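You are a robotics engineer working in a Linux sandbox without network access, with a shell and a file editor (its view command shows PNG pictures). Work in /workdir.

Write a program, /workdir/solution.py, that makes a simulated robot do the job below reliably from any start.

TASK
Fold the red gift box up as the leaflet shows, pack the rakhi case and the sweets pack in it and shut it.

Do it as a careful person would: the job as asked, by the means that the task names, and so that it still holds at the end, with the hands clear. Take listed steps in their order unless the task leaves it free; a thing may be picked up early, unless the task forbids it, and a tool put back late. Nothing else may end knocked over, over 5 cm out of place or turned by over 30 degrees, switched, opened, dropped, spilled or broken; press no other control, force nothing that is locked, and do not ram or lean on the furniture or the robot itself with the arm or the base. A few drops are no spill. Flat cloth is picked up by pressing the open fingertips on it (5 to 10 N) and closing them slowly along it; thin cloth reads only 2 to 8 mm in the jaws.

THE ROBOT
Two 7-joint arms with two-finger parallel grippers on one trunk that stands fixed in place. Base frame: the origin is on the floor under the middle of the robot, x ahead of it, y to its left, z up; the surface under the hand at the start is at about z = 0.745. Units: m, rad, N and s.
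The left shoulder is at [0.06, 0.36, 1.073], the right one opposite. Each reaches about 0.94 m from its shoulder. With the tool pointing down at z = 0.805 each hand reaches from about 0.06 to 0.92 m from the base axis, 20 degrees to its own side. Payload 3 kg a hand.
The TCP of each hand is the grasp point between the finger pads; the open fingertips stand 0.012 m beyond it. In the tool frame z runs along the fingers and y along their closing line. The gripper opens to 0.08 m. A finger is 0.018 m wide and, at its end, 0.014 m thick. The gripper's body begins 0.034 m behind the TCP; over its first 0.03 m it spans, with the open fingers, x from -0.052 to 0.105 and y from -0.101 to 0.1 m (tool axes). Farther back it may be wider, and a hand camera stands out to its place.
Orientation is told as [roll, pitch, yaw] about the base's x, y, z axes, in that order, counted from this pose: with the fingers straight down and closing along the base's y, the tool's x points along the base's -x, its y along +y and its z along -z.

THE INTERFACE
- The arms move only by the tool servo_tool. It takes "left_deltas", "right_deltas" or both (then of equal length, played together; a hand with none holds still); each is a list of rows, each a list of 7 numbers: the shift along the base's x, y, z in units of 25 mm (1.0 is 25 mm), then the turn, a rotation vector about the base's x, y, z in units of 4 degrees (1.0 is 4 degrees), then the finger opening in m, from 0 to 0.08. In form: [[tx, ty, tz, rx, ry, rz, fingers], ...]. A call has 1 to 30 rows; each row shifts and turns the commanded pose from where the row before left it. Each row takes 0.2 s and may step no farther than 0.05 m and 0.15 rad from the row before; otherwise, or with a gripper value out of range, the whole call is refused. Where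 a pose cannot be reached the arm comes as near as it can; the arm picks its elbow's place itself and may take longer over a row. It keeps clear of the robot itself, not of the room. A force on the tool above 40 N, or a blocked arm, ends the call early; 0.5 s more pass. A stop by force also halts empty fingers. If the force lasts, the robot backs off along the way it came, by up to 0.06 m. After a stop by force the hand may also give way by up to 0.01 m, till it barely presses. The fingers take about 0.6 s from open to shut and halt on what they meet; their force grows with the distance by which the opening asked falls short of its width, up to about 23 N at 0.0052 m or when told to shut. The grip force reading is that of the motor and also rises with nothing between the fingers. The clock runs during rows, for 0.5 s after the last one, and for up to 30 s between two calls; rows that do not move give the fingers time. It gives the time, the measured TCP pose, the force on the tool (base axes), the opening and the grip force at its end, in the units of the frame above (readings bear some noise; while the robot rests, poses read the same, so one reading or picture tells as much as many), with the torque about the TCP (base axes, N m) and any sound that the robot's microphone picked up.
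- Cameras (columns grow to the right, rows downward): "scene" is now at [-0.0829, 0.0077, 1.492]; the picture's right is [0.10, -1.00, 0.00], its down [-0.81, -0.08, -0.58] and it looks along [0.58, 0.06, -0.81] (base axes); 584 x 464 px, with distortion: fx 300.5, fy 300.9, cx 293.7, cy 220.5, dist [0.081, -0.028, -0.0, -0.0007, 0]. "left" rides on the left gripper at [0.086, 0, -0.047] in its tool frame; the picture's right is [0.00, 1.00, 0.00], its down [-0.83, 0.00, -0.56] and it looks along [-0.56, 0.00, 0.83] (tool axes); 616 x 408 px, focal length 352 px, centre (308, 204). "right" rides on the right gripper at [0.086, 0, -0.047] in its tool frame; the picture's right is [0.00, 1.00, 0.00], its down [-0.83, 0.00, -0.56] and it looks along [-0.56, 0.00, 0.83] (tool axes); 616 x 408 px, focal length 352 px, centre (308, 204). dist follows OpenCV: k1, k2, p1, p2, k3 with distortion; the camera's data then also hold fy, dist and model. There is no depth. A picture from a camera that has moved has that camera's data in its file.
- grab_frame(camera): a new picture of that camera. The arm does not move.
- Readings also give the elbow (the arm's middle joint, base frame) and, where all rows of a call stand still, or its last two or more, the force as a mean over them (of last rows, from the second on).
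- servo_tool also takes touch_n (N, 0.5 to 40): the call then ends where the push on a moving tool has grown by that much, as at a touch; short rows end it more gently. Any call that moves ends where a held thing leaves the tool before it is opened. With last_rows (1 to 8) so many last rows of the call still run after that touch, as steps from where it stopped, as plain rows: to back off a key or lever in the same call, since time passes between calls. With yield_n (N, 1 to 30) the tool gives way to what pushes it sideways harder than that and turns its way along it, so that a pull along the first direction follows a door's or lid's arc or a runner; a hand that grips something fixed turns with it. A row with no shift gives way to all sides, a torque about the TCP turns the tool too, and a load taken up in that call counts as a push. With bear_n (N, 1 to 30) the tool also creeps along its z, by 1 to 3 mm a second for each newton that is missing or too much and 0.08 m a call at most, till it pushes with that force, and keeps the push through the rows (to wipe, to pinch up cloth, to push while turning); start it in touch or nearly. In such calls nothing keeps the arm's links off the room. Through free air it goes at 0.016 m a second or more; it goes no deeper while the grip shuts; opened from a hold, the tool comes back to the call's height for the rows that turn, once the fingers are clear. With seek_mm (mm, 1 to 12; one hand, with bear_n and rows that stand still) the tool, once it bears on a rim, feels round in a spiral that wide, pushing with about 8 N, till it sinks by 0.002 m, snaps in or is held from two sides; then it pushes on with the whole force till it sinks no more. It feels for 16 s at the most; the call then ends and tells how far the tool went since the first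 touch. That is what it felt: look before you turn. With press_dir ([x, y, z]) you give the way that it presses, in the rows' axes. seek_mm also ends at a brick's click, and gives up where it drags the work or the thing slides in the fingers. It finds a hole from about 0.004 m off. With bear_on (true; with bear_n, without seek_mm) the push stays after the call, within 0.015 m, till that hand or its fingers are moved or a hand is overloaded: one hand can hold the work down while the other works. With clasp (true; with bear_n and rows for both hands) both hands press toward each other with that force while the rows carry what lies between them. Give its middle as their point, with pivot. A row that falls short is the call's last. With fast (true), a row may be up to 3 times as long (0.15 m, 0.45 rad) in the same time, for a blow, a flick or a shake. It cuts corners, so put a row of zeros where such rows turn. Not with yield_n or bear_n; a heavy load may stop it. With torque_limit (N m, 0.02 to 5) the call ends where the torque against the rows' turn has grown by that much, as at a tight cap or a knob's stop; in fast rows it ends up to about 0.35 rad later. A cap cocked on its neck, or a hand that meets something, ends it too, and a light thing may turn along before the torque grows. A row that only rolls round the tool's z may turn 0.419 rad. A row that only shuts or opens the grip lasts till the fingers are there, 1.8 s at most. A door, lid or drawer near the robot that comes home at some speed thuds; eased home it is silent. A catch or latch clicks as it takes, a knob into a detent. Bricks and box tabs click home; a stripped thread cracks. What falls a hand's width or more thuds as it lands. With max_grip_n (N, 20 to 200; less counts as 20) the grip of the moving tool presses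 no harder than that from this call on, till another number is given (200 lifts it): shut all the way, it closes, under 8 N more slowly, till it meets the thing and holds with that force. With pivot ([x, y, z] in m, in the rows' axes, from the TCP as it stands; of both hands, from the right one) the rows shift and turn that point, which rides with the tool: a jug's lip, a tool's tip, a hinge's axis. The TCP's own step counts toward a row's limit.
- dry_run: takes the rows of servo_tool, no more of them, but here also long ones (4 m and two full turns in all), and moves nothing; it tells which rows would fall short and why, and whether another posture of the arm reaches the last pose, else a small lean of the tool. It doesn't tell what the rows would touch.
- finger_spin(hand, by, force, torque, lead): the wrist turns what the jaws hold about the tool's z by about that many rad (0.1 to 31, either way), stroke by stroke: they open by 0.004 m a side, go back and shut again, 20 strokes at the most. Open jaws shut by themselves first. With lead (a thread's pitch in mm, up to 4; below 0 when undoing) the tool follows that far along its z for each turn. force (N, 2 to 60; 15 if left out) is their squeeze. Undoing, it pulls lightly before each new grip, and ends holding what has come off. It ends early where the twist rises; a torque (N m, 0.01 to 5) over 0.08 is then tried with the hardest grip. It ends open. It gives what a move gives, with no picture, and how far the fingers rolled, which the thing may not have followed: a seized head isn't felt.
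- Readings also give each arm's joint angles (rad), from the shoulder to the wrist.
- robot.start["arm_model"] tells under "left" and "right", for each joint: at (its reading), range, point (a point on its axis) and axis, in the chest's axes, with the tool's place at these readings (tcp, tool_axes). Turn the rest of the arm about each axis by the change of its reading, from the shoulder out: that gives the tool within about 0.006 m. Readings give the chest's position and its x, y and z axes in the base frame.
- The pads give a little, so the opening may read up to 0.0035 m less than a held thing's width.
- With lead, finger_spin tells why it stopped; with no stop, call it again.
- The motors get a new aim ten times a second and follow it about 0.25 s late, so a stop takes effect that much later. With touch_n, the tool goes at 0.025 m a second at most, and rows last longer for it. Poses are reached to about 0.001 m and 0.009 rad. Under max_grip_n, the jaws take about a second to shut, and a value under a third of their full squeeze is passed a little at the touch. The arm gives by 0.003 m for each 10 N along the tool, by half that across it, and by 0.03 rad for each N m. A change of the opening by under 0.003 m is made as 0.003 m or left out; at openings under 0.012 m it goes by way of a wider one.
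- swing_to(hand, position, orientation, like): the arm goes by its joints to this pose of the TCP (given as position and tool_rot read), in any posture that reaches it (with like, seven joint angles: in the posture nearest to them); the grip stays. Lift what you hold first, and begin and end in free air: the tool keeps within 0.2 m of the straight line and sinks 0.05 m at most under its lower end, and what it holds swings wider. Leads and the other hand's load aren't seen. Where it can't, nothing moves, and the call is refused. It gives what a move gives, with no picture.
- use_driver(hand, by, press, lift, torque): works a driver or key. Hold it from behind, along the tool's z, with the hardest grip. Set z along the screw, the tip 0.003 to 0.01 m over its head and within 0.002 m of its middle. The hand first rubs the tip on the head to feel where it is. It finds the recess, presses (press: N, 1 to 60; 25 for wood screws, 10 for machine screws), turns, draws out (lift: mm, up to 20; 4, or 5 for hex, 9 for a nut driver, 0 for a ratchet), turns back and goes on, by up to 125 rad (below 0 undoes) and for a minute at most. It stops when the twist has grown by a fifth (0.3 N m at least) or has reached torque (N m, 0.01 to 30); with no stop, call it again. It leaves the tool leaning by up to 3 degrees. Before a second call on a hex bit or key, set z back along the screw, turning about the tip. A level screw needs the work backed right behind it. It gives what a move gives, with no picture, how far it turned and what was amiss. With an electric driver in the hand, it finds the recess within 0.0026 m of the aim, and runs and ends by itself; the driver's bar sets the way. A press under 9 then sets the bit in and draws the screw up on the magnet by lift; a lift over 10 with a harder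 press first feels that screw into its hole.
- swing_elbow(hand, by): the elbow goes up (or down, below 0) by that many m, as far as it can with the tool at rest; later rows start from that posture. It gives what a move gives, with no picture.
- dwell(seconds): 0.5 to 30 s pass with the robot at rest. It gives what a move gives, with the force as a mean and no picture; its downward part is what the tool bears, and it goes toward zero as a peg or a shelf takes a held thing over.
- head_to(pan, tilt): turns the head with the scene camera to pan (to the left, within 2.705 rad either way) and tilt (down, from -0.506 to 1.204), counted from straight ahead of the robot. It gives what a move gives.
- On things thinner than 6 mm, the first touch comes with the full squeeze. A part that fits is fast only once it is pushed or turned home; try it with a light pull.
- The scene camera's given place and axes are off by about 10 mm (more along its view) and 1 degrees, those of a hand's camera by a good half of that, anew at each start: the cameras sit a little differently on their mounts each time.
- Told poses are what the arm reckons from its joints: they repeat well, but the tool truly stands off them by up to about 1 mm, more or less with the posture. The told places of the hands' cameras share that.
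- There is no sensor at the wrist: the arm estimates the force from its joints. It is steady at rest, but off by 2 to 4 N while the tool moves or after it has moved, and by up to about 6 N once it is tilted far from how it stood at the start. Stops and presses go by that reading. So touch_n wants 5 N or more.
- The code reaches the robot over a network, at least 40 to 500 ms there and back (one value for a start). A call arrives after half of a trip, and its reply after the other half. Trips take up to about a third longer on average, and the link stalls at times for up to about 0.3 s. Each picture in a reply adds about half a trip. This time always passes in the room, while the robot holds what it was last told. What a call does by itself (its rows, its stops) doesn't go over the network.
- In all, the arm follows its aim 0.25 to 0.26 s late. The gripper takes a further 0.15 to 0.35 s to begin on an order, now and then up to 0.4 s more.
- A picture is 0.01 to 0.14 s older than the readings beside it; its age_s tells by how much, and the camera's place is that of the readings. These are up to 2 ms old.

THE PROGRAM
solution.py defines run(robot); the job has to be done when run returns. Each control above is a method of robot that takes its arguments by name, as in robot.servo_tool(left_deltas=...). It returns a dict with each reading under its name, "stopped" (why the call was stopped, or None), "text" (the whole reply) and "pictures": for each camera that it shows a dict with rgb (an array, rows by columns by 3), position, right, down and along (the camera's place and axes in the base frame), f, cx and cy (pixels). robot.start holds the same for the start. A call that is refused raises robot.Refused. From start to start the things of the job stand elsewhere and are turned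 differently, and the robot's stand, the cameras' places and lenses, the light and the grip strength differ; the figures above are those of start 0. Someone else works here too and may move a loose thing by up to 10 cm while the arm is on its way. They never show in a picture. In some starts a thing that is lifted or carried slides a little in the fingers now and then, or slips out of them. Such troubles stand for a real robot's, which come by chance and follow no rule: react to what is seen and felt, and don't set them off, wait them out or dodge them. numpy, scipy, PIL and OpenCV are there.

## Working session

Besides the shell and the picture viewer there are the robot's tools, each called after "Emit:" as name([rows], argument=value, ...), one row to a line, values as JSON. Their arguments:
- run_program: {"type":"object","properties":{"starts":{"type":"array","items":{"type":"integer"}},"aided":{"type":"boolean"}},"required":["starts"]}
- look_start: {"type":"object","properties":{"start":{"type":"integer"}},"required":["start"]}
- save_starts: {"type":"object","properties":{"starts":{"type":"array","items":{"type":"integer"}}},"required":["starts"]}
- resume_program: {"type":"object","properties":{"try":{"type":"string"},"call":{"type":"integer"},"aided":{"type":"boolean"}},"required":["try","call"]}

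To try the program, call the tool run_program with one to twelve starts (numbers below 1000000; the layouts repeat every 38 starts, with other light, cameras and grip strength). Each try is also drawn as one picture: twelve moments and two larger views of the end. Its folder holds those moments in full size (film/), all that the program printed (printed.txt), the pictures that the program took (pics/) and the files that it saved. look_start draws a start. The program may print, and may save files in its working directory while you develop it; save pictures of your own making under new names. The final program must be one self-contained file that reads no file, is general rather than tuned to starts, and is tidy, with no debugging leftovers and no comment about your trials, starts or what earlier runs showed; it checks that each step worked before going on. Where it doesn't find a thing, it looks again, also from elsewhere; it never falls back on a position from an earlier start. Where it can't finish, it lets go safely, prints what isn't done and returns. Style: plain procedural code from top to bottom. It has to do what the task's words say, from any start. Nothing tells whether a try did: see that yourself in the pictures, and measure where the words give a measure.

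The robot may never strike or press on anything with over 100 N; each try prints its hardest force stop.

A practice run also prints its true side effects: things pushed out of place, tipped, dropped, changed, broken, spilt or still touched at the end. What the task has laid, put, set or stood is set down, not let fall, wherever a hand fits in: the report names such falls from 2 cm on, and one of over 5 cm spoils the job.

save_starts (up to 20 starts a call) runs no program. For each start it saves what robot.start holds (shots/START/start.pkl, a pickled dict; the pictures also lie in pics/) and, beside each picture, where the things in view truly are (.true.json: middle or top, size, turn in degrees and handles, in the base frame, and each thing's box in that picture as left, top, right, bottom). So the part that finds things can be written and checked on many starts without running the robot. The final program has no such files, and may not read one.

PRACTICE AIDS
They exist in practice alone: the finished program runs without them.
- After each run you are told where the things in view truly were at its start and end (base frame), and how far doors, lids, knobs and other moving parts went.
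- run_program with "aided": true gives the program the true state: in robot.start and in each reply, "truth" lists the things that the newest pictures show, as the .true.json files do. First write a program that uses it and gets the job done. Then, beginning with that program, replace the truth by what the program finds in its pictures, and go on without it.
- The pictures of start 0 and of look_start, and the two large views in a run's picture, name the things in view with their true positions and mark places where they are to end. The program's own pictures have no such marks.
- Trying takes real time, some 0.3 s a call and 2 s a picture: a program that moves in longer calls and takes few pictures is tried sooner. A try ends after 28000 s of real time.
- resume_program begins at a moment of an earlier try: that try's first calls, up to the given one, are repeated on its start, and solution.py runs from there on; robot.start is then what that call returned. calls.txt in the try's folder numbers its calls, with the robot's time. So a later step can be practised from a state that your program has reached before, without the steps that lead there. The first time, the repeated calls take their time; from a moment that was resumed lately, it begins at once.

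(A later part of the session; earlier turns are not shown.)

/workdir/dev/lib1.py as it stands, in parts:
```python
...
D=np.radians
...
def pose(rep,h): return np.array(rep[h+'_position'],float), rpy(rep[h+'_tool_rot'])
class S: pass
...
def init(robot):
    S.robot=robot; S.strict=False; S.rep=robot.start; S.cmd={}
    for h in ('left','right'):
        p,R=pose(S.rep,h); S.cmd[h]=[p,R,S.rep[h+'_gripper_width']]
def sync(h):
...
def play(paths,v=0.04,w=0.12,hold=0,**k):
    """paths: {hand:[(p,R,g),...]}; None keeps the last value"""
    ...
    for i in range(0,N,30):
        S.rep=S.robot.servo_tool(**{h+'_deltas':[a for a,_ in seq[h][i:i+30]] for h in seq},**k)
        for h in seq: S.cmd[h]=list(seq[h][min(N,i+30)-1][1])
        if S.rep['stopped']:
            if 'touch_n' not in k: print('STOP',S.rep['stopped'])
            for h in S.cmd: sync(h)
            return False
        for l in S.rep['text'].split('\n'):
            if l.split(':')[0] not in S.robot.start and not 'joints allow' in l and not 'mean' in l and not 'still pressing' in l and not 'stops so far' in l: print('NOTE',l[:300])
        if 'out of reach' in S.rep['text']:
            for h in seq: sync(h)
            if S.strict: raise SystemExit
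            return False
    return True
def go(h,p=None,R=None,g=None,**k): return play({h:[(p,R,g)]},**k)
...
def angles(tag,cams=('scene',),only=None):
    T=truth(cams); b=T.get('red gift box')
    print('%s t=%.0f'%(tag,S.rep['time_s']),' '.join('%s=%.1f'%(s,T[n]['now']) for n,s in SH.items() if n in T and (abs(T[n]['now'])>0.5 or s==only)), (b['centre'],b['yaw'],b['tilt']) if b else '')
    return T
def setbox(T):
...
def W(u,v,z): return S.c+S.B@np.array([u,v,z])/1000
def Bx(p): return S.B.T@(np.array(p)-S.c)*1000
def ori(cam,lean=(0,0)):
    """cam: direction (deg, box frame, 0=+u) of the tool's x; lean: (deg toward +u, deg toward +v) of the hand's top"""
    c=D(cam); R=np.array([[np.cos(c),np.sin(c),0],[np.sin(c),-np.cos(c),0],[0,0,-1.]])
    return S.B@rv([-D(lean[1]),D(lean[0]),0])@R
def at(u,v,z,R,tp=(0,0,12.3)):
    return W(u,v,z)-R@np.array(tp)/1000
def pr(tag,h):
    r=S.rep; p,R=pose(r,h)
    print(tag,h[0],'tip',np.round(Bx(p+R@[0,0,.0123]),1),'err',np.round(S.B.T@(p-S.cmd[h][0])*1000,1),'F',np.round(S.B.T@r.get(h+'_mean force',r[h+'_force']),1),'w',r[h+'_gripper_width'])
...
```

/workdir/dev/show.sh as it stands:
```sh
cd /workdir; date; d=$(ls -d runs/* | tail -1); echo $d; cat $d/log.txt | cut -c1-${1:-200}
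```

View /tmp/m.png

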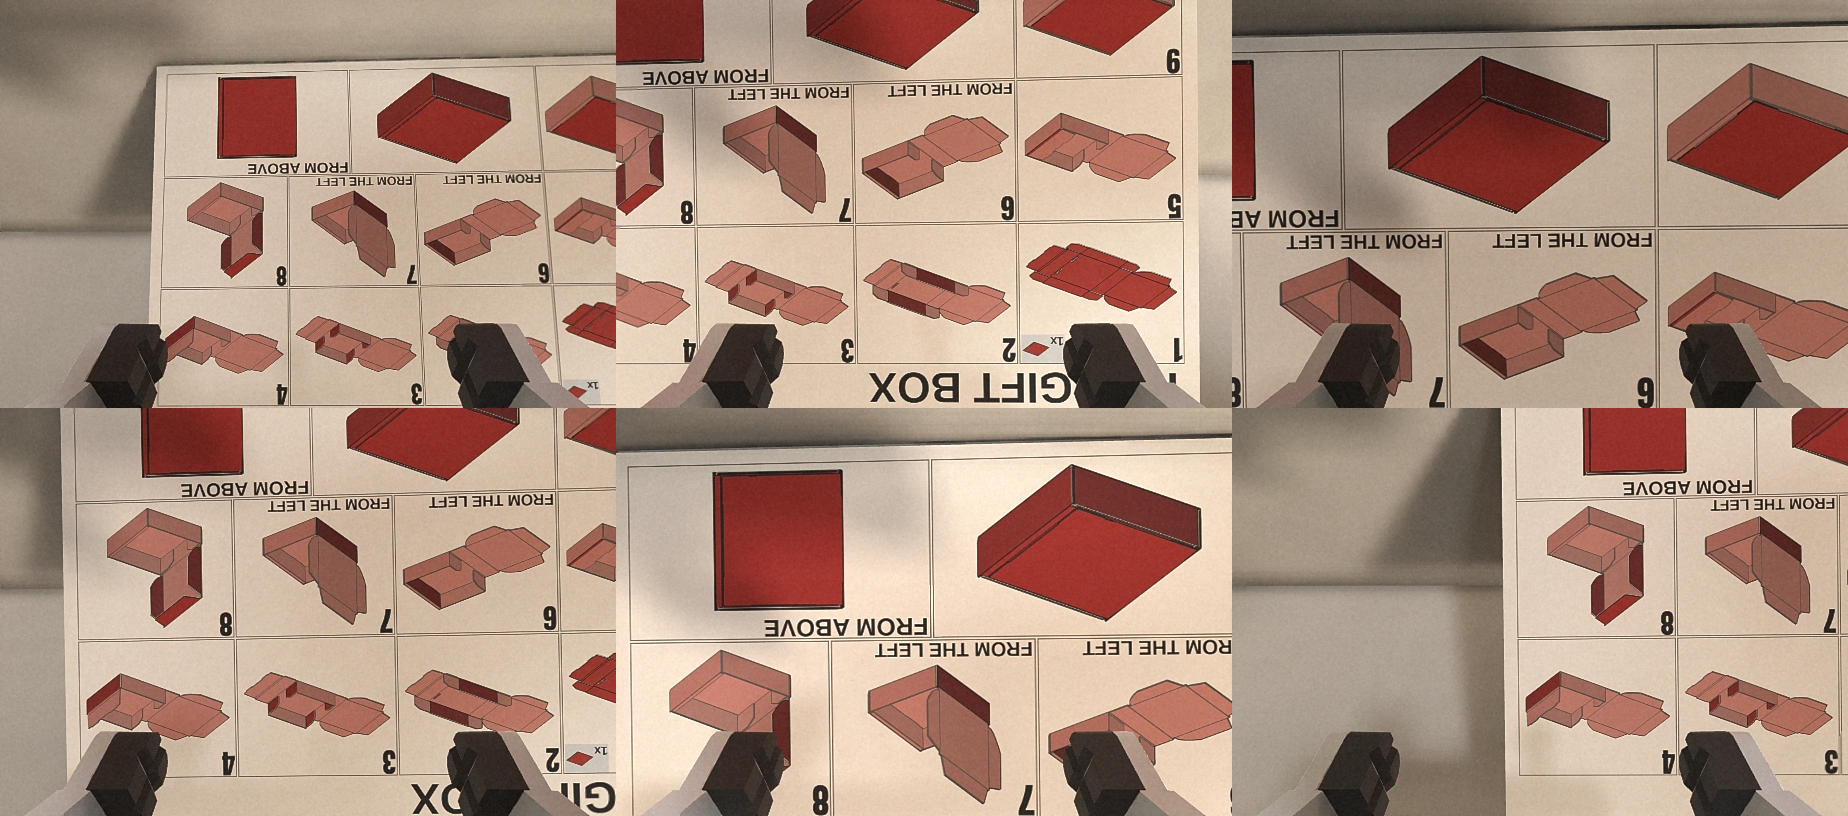

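```bash
cd /workdir/dev; cat >> lib1.py <<'EOF'
HAND={1:'right',-1:'left'}
TIP=12.4
def yside(R,d):
    """sign of the tool's y that points along box direction d=(du,dv)"""
    return np.sign((S.B.T@R)[:2,1]@np.array(d,float))
def pin_pose(s,u,v,z,lean=20,g=0.08):
    R=ori(90-90*s,(s*lean,0)); return (at(u,v,z,R,(9 if lean else 0,0,TIP)),R,g)
def press(h,n=22,**k):
    """from touching: push down n newtons"""
    d=n/2600; return go(h,S.cmd[h][0]+np.array([-0.3*d,0,-d]),v=0.003,hold=2,**k)
EOF
cat > e9.py <<'EOF'
def precrease(s,rest=0,top=35):
    """pin side s, lift the other edge"""
    hp,hl=HAND[s],HAND[-s]
    R=ori(-90,(-s*3,0)); g=0.05
    tp=(0,g*500*yside(R,(-s,0)),TIP)
    e=81.5+45.2*np.cos(D(rest))
    play({hp:[pin_pose(s,s*99,0,120),pin_pose(s,s*99,0,12)],hl:[(at(-s*(e+7),0,120,R,tp),R,g),(at(-s*(e+7),0,10,R,tp),R,g)]})
    play({hp:[pin_pose(s,s*99,0,3)],hl:[(at(-s*(e+5),0,0.2,R,tp),R,g)]},v=0.004)
    press(hp,22); pr('pin',hp)
    L=81.5+e
    def arc(a,sq=3.5): return at(s*(81.5-(L-sq)*np.cos(D(a))),0,0.2+(L-sq)*np.sin(D(a)),R,tp)
    go(hl,arc(0),v=0.003,hold=2); pr('sq',hl)
    a0=0
    for a in (5,10,15,20,28,top):
        play({hl:[(arc(x),R,g) for x in np.linspace(a0,a,4)[1:]]},v=0.008,hold=2); a0=a
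        pr('arc%d'%a,hl); pr('',hp); angles('',(hp,))
    play({hl:[(arc(x),R,g) for x in np.linspace(a0,14,5)[1:]]+[(arc(14,-12),R,g)]},v=0.01,hold=2); angles('back',(hp,'scene'))
    go(hl,S.cmd[hl][0]+S.B@[-s*0.02,0,0.08])
    play({hp:[pin_pose(s,s*99,0,3),pin_pose(s,s*99,0,12)]},v=0.003); go(hp,*pin_pose(s,s*120,0,120))
    T=angles('done',('scene',hp)); setbox(T); return T
def run(robot):
    init(robot)
    setbox(angles('start'))
    T=precrease(1)
    T=precrease(-1,T['right side']['now'])
EOF
cat lib1.py e9.py > ../solution.py
```

```text
(no output)
```

Emit:
run_program(starts=[14], aided=true)

```text
start 14: the program ran to its end; ended at 52 s after 49 calls; force stops 0; side effects: none; picture: runs/018_start14/film.png
truly, at the start (base frame, m): red gift box middle [0.475, -0.02, 0.746], turned -89.0 degrees; rakhi case middle [0.553, 0.188, 0.754], turned -168.0 degrees; red gift box inside top [0.477, -0.02, 0.748], turned -89.0 degrees; sweets pack middle [0.553, -0.249, 0.754], turned 146.0 degrees; red gift box right back ear middle [0.576, -0.123, 0.746], turned to 0.0 degrees (shut 90.0, open 0.0); red gift box right side middle [0.477, -0.125, 0.746], turned to 0.0 degrees (shut 90.0, open 0.0); red gift box right lid wing middle [0.673, -0.111, 0.746], turned to 0.0 degrees (shut 90.0, open 0.0); red gift box right front ear middle [0.375, -0.126, 0.746], turned to -0.0 degrees (shut 90.0, open 0.0); red gift box back wall middle [0.575, -0.019, 0.746], turned to -0.0 degrees (shut 90.0, open 0.0); orange t-shirt middle [0.721, 0.405, 0.777], its own corners (two of the hem, then the upper outer ends) [[0.642, 0.4, 0.746], [0.714, 0.408, 0.746], [0.77, 0.306, 0.746], [0.666, 0.482, 0.746]], the middle of its top edge [0.805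, 0.382, 0.75], 20% lying open; red gift box left back ear middle [0.572, 0.085, 0.746], turned to 0.0 degrees (shut 90.0, open 0.0); red gift box left lid wing middle [0.67, 0.077, 0.746], turned to 0.0 degrees (shut 90.0, open 0.0); red gift box lid middle [0.669, -0.017, 0.746], turned to 0.0 degrees (shut 90.0, open 0.0); red gift box left side middle [0.474, 0.084, 0.746], turned to 0.0 degrees (shut 90.0, open 0.0); red gift box front wall middle [0.376, -0.022, 0.746], turned to -0.0 degrees (shut 90.0, open 0.0); red gift box wall top middle [0.35, -0.023, 0.746], turned to -0.0 degrees (shut 90.0, open 0.0)
truly, at the end (base frame, m): red gift box middle [0.475, -0.02, 0.747], turned -89.0 degrees; rakhi case middle [0.553, 0.188, 0.754], turned -168.0 degrees; red gift box inside top [0.477, -0.02, 0.748], turned -89.0 degrees; sweets pack middle [0.553, -0.249, 0.754], turned 146.0 degrees; red gift box left side middle [0.473, 0.084, 0.75], turned to 8.9 degrees (shut 90.0, open 0.0); red gift box right side middle [0.477, -0.124, 0.751], turned to 10.4 degrees (shut 90.0, open 0.0); red gift box left back ear middle [0.572, 0.085, 0.75], turned to 0.2 degrees (shut 90.0, open 0.0); red gift box left front ear middle [0.372, 0.082, 0.75], turned to 0.1 degrees (shut 90.0, open 0.0); red gift box right back ear middle [0.576, -0.122, 0.751], turned to 0.1 degrees (shut 90.0, open 0.0); red gift box right front ear middle [0.375, -0.126, 0.751], turned to 0.1 degrees (shut 90.0, open 0.0); red gift box front wall middle [0.376, -0.022, 0.747], turned to 1.0 degrees (shut 90.0, open 0.0); red gift box back wall middle [0.574, -0.019, 0.747], turned to -0.0 degrees (shut 90.0, open 0.0); red gift box wall top middle [0.35, -0.023, 0.747], turned to -0.0 degrees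 (shut 90.0, open 0.0); red gift box inner wall middle [0.325, -0.023, 0.748], turned to -0.0 degrees (shut 90.0, open 0.0); red gift box left lid wing middle [0.67, 0.077, 0.747], turned to 1.4 degrees (shut 90.0, open 0.0); red gift box right lid wing middle [0.673, -0.111, 0.747], turned to 1.4 degrees (shut 90.0, open 0.0)
truly, parts that move: red gift box right back ear turns from 90 (shut) to 0 (open) degrees: 0 at the start, 0 to 0.1 on the way, 0.1 at the end; red gift box right side turns from 90 (shut) to 0 (open) degrees: 0 at the start, 0 to 26.5 on the way, 10.4 at the end; red gift box right lid wing turns from 90 (shut) to 0 (open) degrees: 0 at the start, 0 to 2.2 on the way, 1.4 at the end; red gift box right front ear turns from 90 (shut) to 0 (open) degrees: -0 at the start, -0 to 0.1 on the way, 0.1 at the end; red gift box back wall turns from 90 (shut) to 0 (open) degrees: -0 at the start, -0 to 9.3 on the way, -0 at the end; red gift box left back ear turns from 90 (shut) to 0 (open) degrees: 0 at the start, -0.1 to 0.2 on the way, 0.2 at the end; red gift box left lid wing turns from 90 (shut) to 0 (open) degrees: 0 at the start, 0 to 2.8 on the way, 1.4 at the end; red gift box lid turns from 90 (shut) to 0 (open) degrees: 0 at the start, 0 to 3.1 on the way, 0 at the end
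```

```bash
bash /workdir/dev/show.sh
```

```text
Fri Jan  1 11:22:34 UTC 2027
runs/018_start14
start t=0  ([0.475, -0.02, 0.746], -89.0, 0)
pin r tip [91.1 -0.5  5.6] err [0.5 2.  7.9] F [-0.3  2.2 17.5] w 0.0799
sq l tip [-100.4   -0.5    1.7] err [-2.1 -0.4  0.1] F [-6.1 -1.4  1.7] w 0.0514
arc5 l tip [-99.6  -0.5  18.2] err [-2.1 -0.4 -1.2] F [-5.9  0.1 -1.9] w 0.0514
 r tip [91.3 -0.5  5.6] err [0.7 2.  7.9] F [ 0.5  1.9 17.5] w 0.0799
 t=10 LS=0.7 RS=4.4 FW=0.7 BW=1.5 ([0.475, -0.021, 0.753], -89.0, 4)
arc10 l tip [-97.5  -0.8  36.3] err [-2.3 -0.8 -0.8] F [-5.1 -0.  -1.1] w 0.0512
 r tip [91.4 -0.5  5.6] err [0.8 2.  7.9] F [ 0.6  1.9 17.5] w 0.0799
 t=12 LS=2.2 RS=9.1 FW=1.4 BW=2.7 RW=0.6 ([0.475, -0.022, 0.759], -89.0, 9)
arc15 l tip [-93.6  -0.7  54.1] err [-2.3 -0.6 -0.5] F [-6.7  0.5 -1.6] w 0.0515
 r tip [91.4 -0.5  5.6] err [0.8 2.  7.9] F [ 0.9  1.9 17.6] w 0.0799
 t=14 LS=3.9 RS=13.6 FW=1.7 BW=3.9 RW=1.0 ([0.475, -0.023, 0.766], -89.0, 14)
arc20 l tip [-88.3  -1.   70.8] err [-2.3 -0.9 -0.8] F [-6.5 -1.3  0.2] w 0.0517
 r tip [91.5 -0.6  5.6] err [0.9 2.  7.9] F [ 1.1  1.8 17.8] w 0.0799
 t=15 LS=4.7 RS=18.1 FW=1.8 BW=5.1 RW=1.4 ([0.475, -0.025, 0.772], -89.0, 18)
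arc28 l tip [-76.6  -1.2  98. ] err [-2.3 -1.2  0.3] F [-6.5 -0.9  0.5] w 0.0517
 r tip [91.6 -0.7  5.7] err [1.  1.9 8. ] F [ 1.4  1.7 17.8] w 0.0799
 t=18 LS=5.7 RS=25.9 FW=1.8 BW=7.3 RW=2.2 ([0.475, -0.029, 0.783], -89.0, 26)
NOTE left hand out of reach, approached as far as the arm can: row 2 (row 2: the arm would meet the other arm; short by 0.004 m and 0.0 rad)
arc35 l tip [-75.4  -1.2  99.9] err [0. 0. 0.] F [-6.5 -0.7  1.1] w 0.0515
 r tip [91.6 -0.7  5.7] err [1.  1.9 8. ] F [ 1.4  1.7 17.8] w 0.0799
 t=19 LS=5.7 RS=26.5 FW=1.8 BW=7.5 RW=2.2 ([0.475, -0.03, 0.784], -89.0, 27)
NOTE left hand out of reach, approached as far as the arm can: row 1 (row 1: the arm would meet the other arm; short by 0.005 m and 0.017 rad)
back t=20 LS=5.7 RS=26.5 FW=1.8 BW=7.5 LID=3.1 RW=2.2 ([0.475, -0.03, 0.784], -89.0, 27)
done t=24 LS=0.8 RS=6.8 RW=1.5 ([0.475, -0.021, 0.747], -89.0, 0)
pin l tip [-87.9   0.6   5.5] err [2.7 3.2 7.8] F [ 0.8 -1.8 20.7] w 0.0798
sq r tip [100.3  -0.2   2. ] err [ 2.3 -0.2  0.4] F [ 4.9 -0.5 -0. ] w 0.051
arc5 r tip [99.  -0.3 19.3] err [ 1.9 -0.2 -0.1] F [ 2.6  2.1 -1.8] w 0.0507
 l tip [-88.    0.6   5.5] err [2.6 3.2 7.8] F [ 0.4 -1.8 20.6] w 0.0798
 t=34 LS=3.9 RS=11.5 FW=0.6 BW=1.3 RW=1.5 ([0.475, -0.02, 0.752], -89.0, 4)
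arc10 r tip [96.  -0.5 36.7] err [ 1.2 -0.5 -0.4] F [ 3.3  0.4 -1.9] w 0.0507
 l tip [-88.    0.6   5.5] err [2.6 3.2 7.8] F [ 0.2 -1.8 20.6] w 0.0798
 t=36 LS=8.2 RS=13.6 FW=1.3 BW=2.5 LW=0.6 RW=1.5 ([0.475, -0.02, 0.758], -89.0, 8)
arc15 r tip [91.8 -0.6 54.3] err [ 0.9 -0.6 -0.2] F [ 2.2  1.6 -4. ] w 0.0505
 l tip [-88.1   0.6   5.5] err [2.5 3.2 7.8] F [ 0.1 -1.7 20.6] w 0.0798
 t=38 LS=12.8 RS=15.3 FW=2.0 BW=3.7 LW=1.0 RW=1.5 ([0.475, -0.018, 0.765], -89.0, 13)
arc20 r tip [86.1 -0.5 71. ] err [ 0.5 -0.4 -0.5] F [ 3.3 -1.4 -1.2] w 0.0505
 l tip [-88.1   0.6   5.5] err [2.5 3.2 7.8] F [ 0.  -1.6 20.6] w 0.0798
 t=40 LS=17.7 RS=15.5 FW=2.5 BW=5.0 LW=1.4 RW=1.5 ([0.475, -0.017, 0.771], -89.0, 18)
arc28 r tip [74.8 -0.2 97.1] err [ 0.8 -0.2 -0.4] F [ 2.6 -1.1 -2.5] w 0.0505
 l tip [-88.2   0.6   5.6] err [2.4 3.2 7.9] F [-0.3 -1.7 20.8] w 0.0798
 t=42 LS=25.1 RS=15.9 FW=2.6 BW=7.1 LW=2.1 RW=1.5 ([0.475, -0.013, 0.781], -89.0, 25)
arc35 r tip [ 61.5   0.  118.8] err [ 0.6  0.1 -0. ] F [ 1.8  2.1 -3.1] w 0.0504
 l tip [-88.2   0.6   5.6] err [2.4 3.2 7.9] F [-0.4 -1.8 21. ] w 0.0798
 t=44 LS=31.9 RS=16.3 FW=2.6 BW=9.3 LW=2.8 RW=1.5 ([0.475, -0.008, 0.79], -89.0, 32)
back t=47 LS=5.9 RS=10.5 FW=1.4 BW=0.9 LW=2.1 RW=1.5 ([0.475, -0.02, 0.755], -89.0, 6)
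done t=52 LS=8.9 RS=10.4 FW=1.0 LW=1.4 RW=1.4 ([0.475, -0.02, 0.747], -89.0, 0)
```

```bash
cd /workdir/dev; tail -3 ../runs/018_start14/calls.txt | cut -c1-150; python3 - <<'EOF'
s=open('lib1.py').read()
s=s.replace("S.rep=robot.start; S.cmd={}","S.rep=robot.start if 'left_position' in robot.start else robot.dwell(seconds=0.5); S.cmd={}")
s=s.replace("l.split(':')[0] not in S.robot.start","l.split(':')[0] not in S.keys")
s=s.replace("    for h in ('left','right'):\n        p,R=pose(S.rep,h); S.cmd[h]=","    S.keys=set(S.rep)\n    for h in ('left','right'):\n        p,R=pose(S.rep,h); S.cmd[h]=")
open('lib1.py','w').write(s)
EOF
cat > e10.py <<'EOF'
def side_pose(s,a,lean,d,sq=0):
    R=ori(90-90*s,(s*lean,0)); c,n=np.cos(D(a)),np.sin(D(a))
    if a<90-lean:
        q=(45.2-sq)*np.array([c,n])+1.5*np.array([n,-c])-d*np.array([np.sin(D(lean)),np.cos(D(lean))])
    else: q=(45.2-d)*np.array([c,n])+(1.5-sq)*np.array([n,-c])
    return (at(s*(81.5+q[0]),0,1.5+q[1],R,(-9,0,TIP)),R,0)
def run(robot):
    init(robot)
    T=angles('start'); setbox(T)
    s=1; h,hp=HAND[s],HAND[-s]
    R=ori(90-90*s,(s*10,0))
    play({hp:[pin_pose(-s,-s*45,0,120),pin_pose(-s,-s*45,0,12)],h:[(at(s*134,0,120,R,(-9,0,TIP)),R,0),(at(s*134,0,12,R,(-9,0,TIP)),R,0)]})
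    play({hp:[pin_pose(-s,-s*45,0,3)],h:[(at(s*131,0,3.3,R,(-9,0,TIP)),R,0)]},v=0.004)
    press(hp,26); pr('pin',hp)
    for a,lean,d,sq in ((10,10,4.4,2),(15,12,4,3),(20,15,4,3),(30,20,4.5,3),(45,20,6,2),(60,20,8,1),(75,20,9,0),(90,20,9,0),(105,20,9,0),(120,20,9,0),(135,20,9,0),(145,20,9,0),(155,20,9,0),(165,15,9,0),(172,10,9,0)):
        ok=go(h,*side_pose(s,a,lean,d,sq),v=0.004,hold=2); pr('a%d'%a,h); angles('',(h,))
        if not ok: break
    play({h:[side_pose(s,a,20,9) for a in (150,130,110,90,72)]},v=0.01); 
    go(h,S.cmd[h][0]+S.B@[s*0.02,0,0.08]); angles('rel',(h,'scene'))
    go(hp,S.cmd[hp][0]+[0,0,0.02],v=0.005); go(hp,S.cmd[hp][0]+[0,0,0.1]); angles('done',('scene',h,hp))
EOF
cat lib1.py e10.py > ../solution.py
```

```text
47 51.8 s servo_tool
48 51.9 s grab_frame
49 52.0 s grab_frame
```

Emit:
resume_program(try="018_start14", call=49, aided=true)

```text
start 14: the program ran to its end; ended at 91 s after 43 calls; force stops 0; side effects: none; picture: runs/019_start14/film.png
truly, at the start (base frame, m): red gift box middle [0.475, -0.02, 0.746], turned -89.0 degrees; rakhi case middle [0.553, 0.188, 0.754], turned -168.0 degrees; red gift box inside top [0.477, -0.02, 0.748], turned -89.0 degrees; sweets pack middle [0.553, -0.249, 0.754], turned 146.0 degrees; red gift box right back ear middle [0.576, -0.123, 0.746], turned to 0.0 degrees (shut 90.0, open 0.0); red gift box right side middle [0.477, -0.125, 0.746], turned to 0.0 degrees (shut 90.0, open 0.0); red gift box right lid wing middle [0.673, -0.111, 0.746], turned to 0.0 degrees (shut 90.0, open 0.0); red gift box right front ear middle [0.375, -0.126, 0.746], turned to -0.0 degrees (shut 90.0, open 0.0); red gift box back wall middle [0.575, -0.019, 0.746], turned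 to -0.0 degrees (shut 90.0, open 0.0); orange t-shirt middle [0.721, 0.405, 0.777], its own corners (two of the hem, then the upper outer ends) [[0.642, 0.4, 0.746], [0.714, 0.408, 0.746], [0.77, 0.306, 0.746], [0.666, 0.482, 0.746]], the middle of its top edge [0.805, 0.382, 0.75], 20% lying open; red gift box left back ear middle [0.572, 0.085, 0.746], turned to 0.0 degrees (shut 90.0, open 0.0); red gift box left lid wing middle [0.67, 0.077, 0.746], turned to 0.0 degrees (shut 90.0, open 0.0); red gift box lid middle [0.669, -0.017, 0.746], turned to 0.0 degrees (shut 90.0, open 0.0); red gift box left side middle [0.474, 0.084, 0.746], turned to 0.0 degrees (shut 90.0, open 0.0); red gift box front wall middle [0.376, -0.022, 0.746], turned to -0.0 degrees (shut 90.0, open 0.0); red gift box wall top middle [0.35, -0.023, 0.746], turned to -0.0 degrees (shut 90.0, open 0.0)
truly, at the end (base frame, m): red gift box middle [0.474, -0.02, 0.747], turned -89.0 degrees; rakhi case middle [0.553, 0.188, 0.754], turned -168.0 degrees; red gift box inside top [0.475, -0.02, 0.748], turned -89.0 degrees; sweets pack middle [0.553, -0.249, 0.754], turned 146.0 degrees; red gift box right side middle [0.475, -0.102, 0.769], turned to 90.2 degrees (shut 90.0, open 0.0); red gift box left side middle [0.472, 0.084, 0.75], turned to 8.9 degrees (shut 90.0, open 0.0); red gift box right back ear middle [0.57, -0.114, 0.769], turned to -35.0 degrees (shut 90.0, open 0.0); red gift box right front ear middle [0.378, -0.119, 0.769], turned to -32.5 degrees (shut 90.0, open 0.0); red gift box front wall middle [0.374, -0.022, 0.747], turned to 0.6 degrees (shut 90.0, open 0.0); red gift box back wall middle [0.573, -0.018, 0.747], turned to -0.0 degrees (shut 90.0, open 0.0);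 red gift box left back ear middle [0.57, 0.085, 0.75], turned to 0.2 degrees (shut 90.0, open 0.0); red gift box left front ear middle [0.37, 0.081, 0.75], turned to 0.1 degrees (shut 90.0, open 0.0); red gift box wall top middle [0.349, -0.023, 0.747], turned to -0.0 degrees (shut 90.0, open 0.0); red gift box inner wall middle [0.323, -0.023, 0.747], turned to -0.0 degrees (shut 90.0, open 0.0); red gift box right lid wing middle [0.672, -0.11, 0.747], turned to 1.4 degrees (shut 90.0, open 0.0); red gift box lid middle [0.667, -0.016, 0.747], turned to 0.0 degrees (shut 90.0, open 0.0)
truly, parts that move: red gift box right back ear turns from 90 (shut) to 0 (open) degrees: 0 at the start, -69.5 to 0.1 on the way, -35 at the end; red gift box right side turns from 90 (shut) to 0 (open) degrees: 0 at the start, 0 to 158.8 on the way, 90.2 at the end; red gift box right lid wing turns from 90 (shut) to 0 (open) degrees: 0 at the start, 0 to 2.2 on the way, 1.4 at the end; red gift box right front ear turns from 90 (shut) to 0 (open) degrees: -0 at the start, -64.4 to 0.1 on the way, -32.5 at the end; red gift box back wall turns from 90 (shut) to 0 (open) degrees: -0 at the start, -0 to 9.3 on the way, -0 at the end; red gift box left back ear turns from 90 (shut) to 0 (open) degrees: 0 at the start, -0.1 to 0.2 on the way, 0.2 at the end; red gift box left lid wing turns from 90 (shut) to 0 (open) degrees: 0 at the start, 0 to 2.8 on the way, 1.4 at the end; red gift box lid turns from 90 (shut) to 0 (open) degrees: 0 at the start, 0 to 0.8 on the way, 0 at the end
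```

```bash
bash /workdir/dev/show.sh
```

```text
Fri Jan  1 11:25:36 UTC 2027
runs/019_start14
start t=52 LS=8.9 RS=10.4 FW=1.0 LW=1.4 RW=1.4 ([0.475, -0.02, 0.747], -89.0, 0)
pin l tip [-36.6   0.8   5.5] err [0.  3.8 9.4] F [-0.6 -1.  25.8] w 0.0798
a10 r tip [133.7  -0.2   1.7] err [ 1.3 -0.2 -0. ] F [ 5.2 -0.8  0.2] w 0.0
 t=61 LS=8.9 RS=10.4 FW=1.0 RW=1.4 ([0.475, -0.02, 0.746], -89.0, 0)
a15 r tip [132.5   0.1   4.3] err [ 1.9  0.1 -1. ] F [ 6.9 -0.9 -1.4] w 0.0
 t=62 LS=8.9 RS=14.1 FW=1.0 RW=1.4 ([0.475, -0.02, 0.746], -89.0, 0)
a20 r tip [131.1   0.1   7.5] err [ 1.8  0.1 -0.9] F [ 7.2  0.5 -2.2] w 0.0
 t=63 LS=8.9 RS=18.8 FW=1.0 RW=1.4 ([0.475, -0.02, 0.746], -89.0, 0)
a30 r tip [128.1  -0.   13.2] err [ 2.3 -0.1 -0.8] F [ 6.4  1.7 -2.9] w 0.0
 t=65 LS=8.9 RS=27.5 FW=1.0 RW=1.4 ([0.475, -0.02, 0.746], -89.0, 0)
a45 r tip [122.    0.3  22.4] err [ 2.4  0.2 -0. ] F [ 5.9 -0.7 -0.8] w 0.0
 t=66 LS=8.9 RS=41.8 FW=1.0 RW=1.4 ([0.475, -0.02, 0.746], -89.0, 0)
a60 r tip [111.4   0.3  28.5] err [ 0.8  0.2 -0.1] F [ 4.8  2.5 -2.7] w 0.0
 t=68 LS=8.9 RS=58.2 FW=1.0 RW=1.4 ([0.475, -0.02, 0.746], -89.0, 0)
a75 r tip [100.9  -0.7  32.3] err [ 0.2 -0.8 -0.9] F [ 4.1  2.  -2.4] w 0.0
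 t=70 LS=8.9 RS=73.2 FW=1.0 RW=1.4 ([0.475, -0.02, 0.746], -89.0, 0)
a90 r tip [92.5 -0.1 34.2] err [ 1.1 -0.1 -0.6] F [ 4.3  1.9 -3.3] w 0.0
 t=72 LS=8.9 RS=87.0 FW=1.0 RW=1.4 ([0.475, -0.02, 0.746], -89.0, 0)
a105 r tip [82.6 -0.4 33.3] err [ 0.6 -0.5 -0.6] F [ 2.   0.1 -3.3] w 0.0
 t=73 LS=8.9 RS=103.1 FW=1.0 RW=1.4 ([0.475, -0.02, 0.746], -89.0, 0)
a120 r tip [73.3 -0.3 30.7] err [ 0.2 -0.4  0. ] F [ 3.7  0.6 -0.7] w 0.0
 t=75 LS=8.9 RS=118.7 FW=0.9 RW=1.4 ([0.475, -0.02, 0.746], -89.0, 0)
a135 r tip [65.2 -0.3 25.4] err [-0.2 -0.4  0.2] F [ 3.9  1.4 -0.4] w 0.0
 t=77 LS=8.9 RS=133.9 RFE=-0.8 FW=0.6 RW=1.4 ([0.475, -0.02, 0.746], -89.0, 0)
a145 r tip [62.3 -0.3 22.7] err [ 1.2 -0.4  2.1] F [6.3 0.4 4.7] w 0.0
 t=79 LS=8.9 RS=140.5 RFE=-12.0 RBE=-11.9 FW=0.6 RW=1.4 ([0.475, -0.02, 0.746], -89.0, 0)
a155 r tip [59.7 -0.3 19.5] err [ 1.9 -0.4  4.3] F [ 8.3 -1.8  8.7] w 0.0
 t=81 LS=8.9 RS=146.9 RFE=-27.9 RBE=-27.9 FW=0.6 RW=1.4 ([0.475, -0.02, 0.746], -89.0, 0)
a165 r tip [56.4 -0.2 13.9] err [ 0.8 -0.3  3.8] F [ 8.8 -2.1 14.1] w 0.0
 t=82 LS=8.9 RS=157.7 RFE=-63.4 RBE=-67.9 FW=0.6 RW=1.4 ([0.475, -0.02, 0.746], -89.0, 0)
a172 r tip [56.3 -0.  13.9] err [ 1.7 -0.1  7.3] F [11.1 -4.7 17.2] w 0.0
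 t=84 LS=8.9 RS=158.8 RFE=-64.4 RBE=-69.5 FW=0.6 RW=1.4 ([0.475, -0.02, 0.746], -89.0, 0)
rel t=88 LS=8.9 RS=90.3 RFE=-32.5 RBE=-35.0 FW=0.6 LW=1.4 ([0.475, -0.02, 0.746], -89.0, 0)
done t=91 LS=8.9 RS=90.2 RFE=-32.5 RBE=-35.0 FW=0.6 RW=1.4 ([0.474, -0.02, 0.747], -89.0, 0)
```

```bash
cd /workdir/dev; cat > f1.py <<'EOF'
def up(h,dz=0.1,**k): return go(h,S.cmd[h][0]+[0,0,dz],**k)
def pin(s,u,v=0,n=26,z=3,g=0.08):
    h=HAND[s]
    play({h:[pin_pose(s,u,v,110,0,g),pin_pose(s,u,v,z+10,0,g)]}); go(h,*pin_pose(s,u,v,z,0,g),v=0.004); press(h,n)
def unpin(s,u=170):
    h=HAND[s]; p=Bx(pose(S.rep,h)[0]); g=S.cmd[h][2]
    go(h,W(p[0],p[1],p[2]+6),v=0.005); play({h:[(W(p[0],p[1],120),None,g),(W(s*u,p[1],150),None,g)]})
def side_pose(s,a,lean,d,sq=0):
    R=ori(90-90*s,(s*lean,0)); c,n=np.cos(D(a)),np.sin(D(a))
    if a<90-lean:
        q=(45.2-sq)*np.array([c,n])+1.5*np.array([n,-c])-d*np.array([np.sin(D(lean)),np.cos(D(lean))])
    else: q=(45.2-d)*np.array([c,n])+(1.5-sq)*np.array([n,-c])
    return (at(s*(81.5+q[0]),0,1.5+q[1],R,(-9,0,TIP)),R,0)
def fold_side(s,top=155):
    h=HAND[s]; R=ori(90-90*s,(s*10,0))
    play({h:[(at(s*134,0,110,R,(-9,0,TIP)),R,0),(at(s*134,0,12,R,(-9,0,TIP)),R,0)]})
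    go(h,at(s*131,0,3.3,R,(-9,0,TIP)),v=0.004)
    play({h:[side_pose(s,*x) for x in ((10,10,4.4,2),(15,12,4,3),(20,15,4,3),(30,20,4.5,3),(45,20,6,2),(60,20,8,1),(75,20,9,0),(90,20,9,0),(105,20,9,0),(120,20,9,0),(135,20,9,0),(top,20,9,0))]},v=0.006,hold=2)
    pr('side',h); angles('',(h,))
    play({h:[side_pose(s,a,20,9) for a in (140,125,110,95,80,70)]},v=0.012)
    go(h,S.cmd[h][0]+S.B@[s*0.02,0,0.08]); angles('rel',(h,))
def ear_pose(s,t,e,z=32,r=36,lean=10):
    """s: side, t: -1 front, +1 back"""
    R=ori(90-90*s,(s*lean,0)); c,n=np.cos(D(e)),np.sin(D(e))
    d=np.array([-n,c]); m=np.array([c,n])
    q=np.array([81.5,73])+r*d+1.5*m+[9*np.clip(c/0.35,-1,1),13.2*np.clip(n/0.35,-1,1)]
    if c<0: q[0]-=(45-z)*np.tan(D(lean))*min(1,-c/0.35)
    return (at(s*q[0],t*q[1],z,R),R,0)
def fold_ear(s,t,top=160):
    h=HAND[s]
    play({h:[ear_pose(s,t,-40,100),ear_pose(s,t,-40)]})
    play({h:[ear_pose(s,t,e) for e in np.linspace(-30,top,14)]},v=0.012,hold=2); pr('ear',h); angles('',(h,))
    play({h:[ear_pose(s,t,e) for e in np.linspace(top,70,7)[1:]]+[ear_pose(s,t,70,100)]},v=0.015); angles('rel',(h,))
EOF
cat > e11.py <<'EOF'
def run(robot):
    init(robot)
    setbox(angles('start'))
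    pin(-1,-40); fold_side(1); unpin(-1); setbox(angles('R',('scene',)))
    pin(1,45); fold_side(-1); unpin(1); setbox(angles('L',('scene',)))
    pin(1,55); fold_ear(-1,1); fold_ear(-1,-1); go('left',W(-170,0,150)); unpin(1); setbox(angles('LE',('scene',)))
    pin(-1,-55); fold_ear(1,1); fold_ear(1,-1); go('right',W(170,0,150)); unpin(-1); setbox(angles('RE',('scene',)))
EOF
cat lib1.py f1.py e11.py > ../solution.py
```

```text
(no output)
```

Emit:
resume_program(try="018_start14", call=49, aided=true)

```text
start 14: the program ran to its end; ended at 152 s after 61 calls; force stops 1, the hardest at 74 N; side effects: none; picture: runs/020_start14/film.png
truly, at the start (base frame, m): red gift box middle [0.475, -0.02, 0.746], turned -89.0 degrees; rakhi case middle [0.553, 0.188, 0.754], turned -168.0 degrees; red gift box inside top [0.477, -0.02, 0.748], turned -89.0 degrees; sweets pack middle [0.553, -0.249, 0.754], turned 146.0 degrees; red gift box right back ear middle [0.576, -0.123, 0.746], turned to 0.0 degrees (shut 90.0, open 0.0); red gift box right side middle [0.477, -0.125, 0.746], turned to 0.0 degrees (shut 90.0, open 0.0); red gift box right lid wing middle [0.673, -0.111, 0.746], turned to 0.0 degrees (shut 90.0, open 0.0); red gift box right front ear middle [0.375, -0.126, 0.746], turned to -0.0 degrees (shut 90.0, open 0.0); red gift box back wall middle [0.575, -0.019, 0.746], turned to -0.0 degrees (shut 90.0, open 0.0); orange t-shirt middle [0.721, 0.405, 0.777], its own corners (two of the hem, then the upper outer ends) [[0.642, 0.4, 0.746], [0.714, 0.408, 0.746], [0.77, 0.306, 0.746], [0.666, 0.482, 0.746]], the middle of its top edge [0.805, 0.382, 0.75], 20% lying open; red gift box left back ear middle [0.572, 0.085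, 0.746], turned to 0.0 degrees (shut 90.0, open 0.0); red gift box left lid wing middle [0.67, 0.077, 0.746], turned to 0.0 degrees (shut 90.0, open 0.0); red gift box lid middle [0.669, -0.017, 0.746], turned to 0.0 degrees (shut 90.0, open 0.0); red gift box left side middle [0.474, 0.084, 0.746], turned to 0.0 degrees (shut 90.0, open 0.0); red gift box front wall middle [0.376, -0.022, 0.746], turned to -0.0 degrees (shut 90.0, open 0.0); red gift box wall top middle [0.35, -0.023, 0.746], turned to -0.0 degrees (shut 90.0, open 0.0)
truly, at the end (base frame, m): red gift box middle [0.467, -0.094, 0.746], turned -92.0 degrees; rakhi case middle [0.471, 0.227, 0.754], turned -173.0 degrees; red gift box inside top [0.469, -0.094, 0.748], turned -92.0 degrees; sweets pack middle [0.553, -0.249, 0.754], turned 146.0 degrees; red gift box left side middle [0.47, -0.006, 0.768], turned to 73.5 degrees (shut 90.0, open 0.0); red gift box right side middle [0.465, -0.184, 0.768], turned to 70.0 degrees (shut 90.0, open 0.0); red gift box left back ear middle [0.549, -0.032, 0.775], turned to 73.5 degrees (shut 90.0, open 0.0); red gift box left front ear middle [0.368, -0.001, 0.767], turned to -6.0 degrees (shut 90.0, open 0.0); red gift box right back ear middle [0.542, -0.162, 0.776], turned to 81.6 degrees (shut 90.0, open 0.0); red gift box right front ear middle [0.388, -0.155, 0.777], turned to 81.4 degrees (shut 90.0, open 0.0); red gift box back wall middle [0.566, -0.097, 0.746], turned to -0.0 degrees (shut 90.0, open 0.0); red gift box front wall middle [0.368, -0.092, 0.747], turned to 0.1 degrees (shut 90.0, open 0.0); red gift box wall top middle [0.342, -0.091, 0.747], turned to -0.0 degrees (shut 90.0, open 0.0); red gift box left lid wing middle [0.666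, -0.006, 0.747], turned to 1.4 degrees (shut 90.0, open 0.0); red gift box right lid wing middle [0.661, -0.194, 0.747], turned to 1.4 degrees (shut 90.0, open 0.0); red gift box inner wall middle [0.317, -0.09, 0.747], turned to -0.0 degrees (shut 90.0, open 0.0)
truly, parts that move: red gift box right back ear turns from 90 (shut) to 0 (open) degrees: 0 at the start, -25.7 to 155.8 on the way, 81.6 at the end; red gift box right side turns from 90 (shut) to 0 (open) degrees: 0 at the start, 0 to 146.1 on the way, 70 at the end; red gift box right lid wing turns from 90 (shut) to 0 (open) degrees: 0 at the start, 0 to 1.4 on the way, 1.4 at the end; red gift box right front ear turns from 90 (shut) to 0 (open) degrees: -0 at the start, -25.7 to 155.6 on the way, 81.4 at the end; red gift box back wall turns from 90 (shut) to 0 (open) degrees: -0 at the start, -0 to -0 on the way, -0 at the end; red gift box left back ear turns from 90 (shut) to 0 (open) degrees: 0 at the start, -24.7 to 147.2 on the way, 73.5 at the end; red gift box left lid wing turns from 90 (shut) to 0 (open) degrees: 0 at the start, 0 to 1.4 on the way, 1.4 at the end; red gift box lid turns from 90 (shut) to 0 (open) degrees: 0 at the start, 0 to 0 on the way, 0 at the end
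```

```bash
bash /workdir/dev/show.sh; tail -1 /workdir/runs/020*/calls.txt
```

```text
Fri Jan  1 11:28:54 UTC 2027
runs/020_start14
start t=52 LS=8.9 RS=10.4 FW=1.0 LW=1.4 RW=1.4 ([0.475, -0.02, 0.747], -89.0, 0)
side r tip [60.4  0.2 19.6] err [2.7 0.2 4.4] F [10.1 -3.3 12.6] w 0.0
 t=68 LS=8.9 RS=146.1 RFE=-25.7 RBE=-25.7 FW=0.6 RW=1.4 ([0.475, -0.02, 0.746], -89.0, 0)
rel t=71 LS=8.9 RS=74.9 RFE=-9.4 RBE=-9.4 FW=0.6 LW=1.4 ([0.475, -0.02, 0.746], -89.0, 0)
R t=74 LS=8.9 RS=74.9 RFE=-9.4 RBE=-9.4 FW=0.6 LW=1.4 RW=1.4 ([0.475, -0.02, 0.747], -89.0, 0)
side l tip [-60.9   0.4  19.7] err [-3.1  0.5  4.5] F [-11.7  -4.5  14.7] w 0.0
 t=87 LS=145.8 RS=74.9 LFE=-24.8 RFE=-9.4 LBE=-24.7 RBE=-9.4 LW=1.4 ([0.475, -0.021, 0.746], -89.0, 0)
rel t=90 LS=74.8 RS=74.9 LFE=-9.2 RFE=-9.4 LBE=-9.1 RBE=-9.4 RW=1.4 ([0.475, -0.02, 0.746], -89.0, 0)
L t=94 LS=74.8 RS=74.9 LFE=-9.2 RFE=-9.4 LBE=-9.1 RBE=-9.4 LW=1.4 RW=1.4 ([0.475, -0.02, 0.747], -89.0, 0)
ear l tip [-56.3  53.   32.2] err [0.1 0.5 0.2] F [1.5 1.4 0.7] w 0.0
 t=105 LS=75.7 RS=74.9 LFE=-9.2 RFE=-9.4 LBE=147.2 RBE=-9.4 LW=1.4 ([0.475, -0.02, 0.746], -89.0, 0)
rel t=108 LS=70.2 RS=74.9 LFE=-9.2 RFE=-9.4 LBE=76.7 RBE=-9.4 LW=1.4 ([0.474, -0.02, 0.746], -89.0, 0)
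STOP stopped in row 7 (right hand): the force on the tool passed its limit at 74 N (the readings are from after the stop); the commanded pose is now the measured one
ear l tip [-55.1 -54.   33.3] err [ 1.4 -1.3  1.3] F [ 0.8 -0.6  0.5] w 0.0
 t=115 LS=56.2 RS=74.6 LFE=-6.0 RFE=-9.3 LBE=81.0 RBE=-9.4 LW=1.4 ([0.471, -0.105, 0.746], -93.0, 0)
rel t=118 LS=58.1 RS=74.6 LFE=-6.0 RFE=-9.3 LBE=76.5 RBE=-9.4 LW=1.4 ([0.471, -0.105, 0.747], -92.0, 0)
LE t=122 LS=58.1 RS=74.6 LFE=-6.0 RFE=-9.3 LBE=76.4 RBE=-9.4 RW=1.4 ([0.471, -0.105, 0.747], -92.0, 0)
ear r tip [55.1 50.9 32.3] err [-1.3 -1.7  0.3] F [-2.1  2.4 -2.5] w 0.0
 t=134 LS=73.2 RS=69.7 LFE=-6.0 RFE=-9.3 LBE=73.4 RBE=155.7 RW=1.4 ([0.468, -0.094, 0.746], -92.0, 0)
rel t=137 LS=73.2 RS=69.5 LFE=-6.0 RFE=-9.3 LBE=73.4 RBE=81.7 RW=1.4 ([0.468, -0.094, 0.746], -92.0, 0)
ear r tip [ 55.2 -55.   32.8] err [-1.3 -2.4  0.8] F [ 1.2  0.2 -0.9] w 0.0
 t=144 LS=73.4 RS=70.2 LFE=-6.0 RFE=155.6 LBE=73.2 RBE=81.7 LW=1.4 ([0.468, -0.094, 0.746], -92.0, 0)
rel t=147 LS=73.5 RS=70.0 LFE=-6.0 RFE=81.4 LBE=73.2 RBE=81.7 LW=1.4 ([0.468, -0.094, 0.746], -92.0, 0)
RE t=152 LS=73.5 RS=70.0 LFE=-6.0 RFE=81.4 LBE=73.5 RBE=81.6 LW=1.4 RW=1.4 ([0.467, -0.094, 0.746], -92.0, 0)
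110 151.7 s grab_frame
```

```bash
cd /workdir/runs/020*; sed -n 80,95p calls.txt; ls film pics | head -70 | tr '\n' ' '; cat printed.txt | head
```

```text
80 100.4 s servo_tool
81 104.8 s servo_tool
82 104.9 s grab_frame
83 107.8 s servo_tool
84 107.8 s grab_frame
85 109.8 s servo_tool
86 115.1 s servo_tool
87 115.2 s grab_frame
88 118.1 s servo_tool
89 118.1 s grab_frame
90 119.6 s servo_tool
91 120.6 s servo_tool
92 122.3 s servo_tool
93 122.4 s grab_frame
94 124.9 s servo_tool
95 126.1 s servo_tool
film: 00_52s.png 01_61s.png 02_68s.png 03_74s.png 04_87s.png 05_94s.png 06_100s.png 07_115s.png 08_122s.png 09_137s.png 10_147s.png 11_152s.png  pics: 059_left.json 059_left.png 060_scene.json 060_scene.png 069_right.json 069_right.png 072_right.json 072_right.png 076_scene.json 076_scene.png 085_left.json 085_left.png 088_left.json 088_left.png 092_scene.json 092_scene.png 099_left.json 099_left.png 102_left.json 102_left.png 106_left.json 106_left.png 108_left.json 108_left.png 113_scene.json 113_scene.png 120_right.json 120_right.png 123_right.json 123_right.png 126_right.json 126_right.png 129_right.json 129_right.png 133_scene.json 133_scene.png 
```

View /workdir/runs/020_start14/film.png

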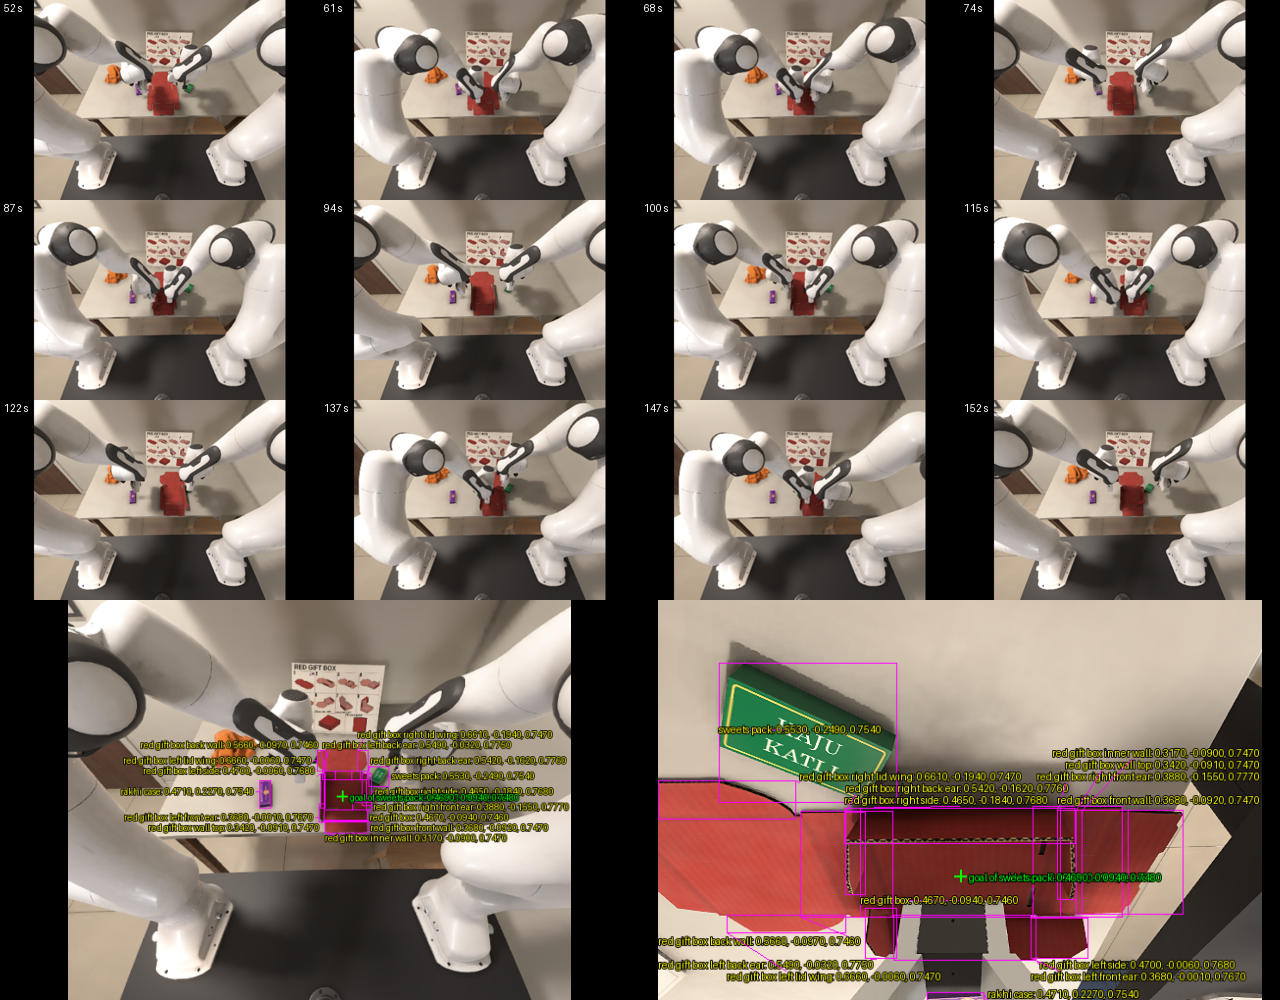

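```bash
cd /workdir/runs/020*; python3 -c "
import cv2,numpy as np
ims=[cv2.imread(f'pics/{n}.png') for n in ('099_left','102_left','106_left','108_left')]
cv2.imwrite('/tmp/m.png',np.vstack([np.hstack(ims[:2]),np.hstack(ims[2:])]))
"; cat pics/106_left.json; sed -n 1,4p calls.txt
```

```text
{"position": [0.4181, 0.1281, 0.8218], "right": [0.9999, 0.016, -0.0046], "down": [0.0146, -0.7137, 0.7003], "along": [0.0079, -0.7002, -0.7139], "f": 352.3, "cx": 308.0, "cy": 204.0, "age_s": 0.054}1 0.1 s grab_frame
2 4.1 s servo_tool
3 5.3 s servo_tool
4 6.9 s servo_tool
```

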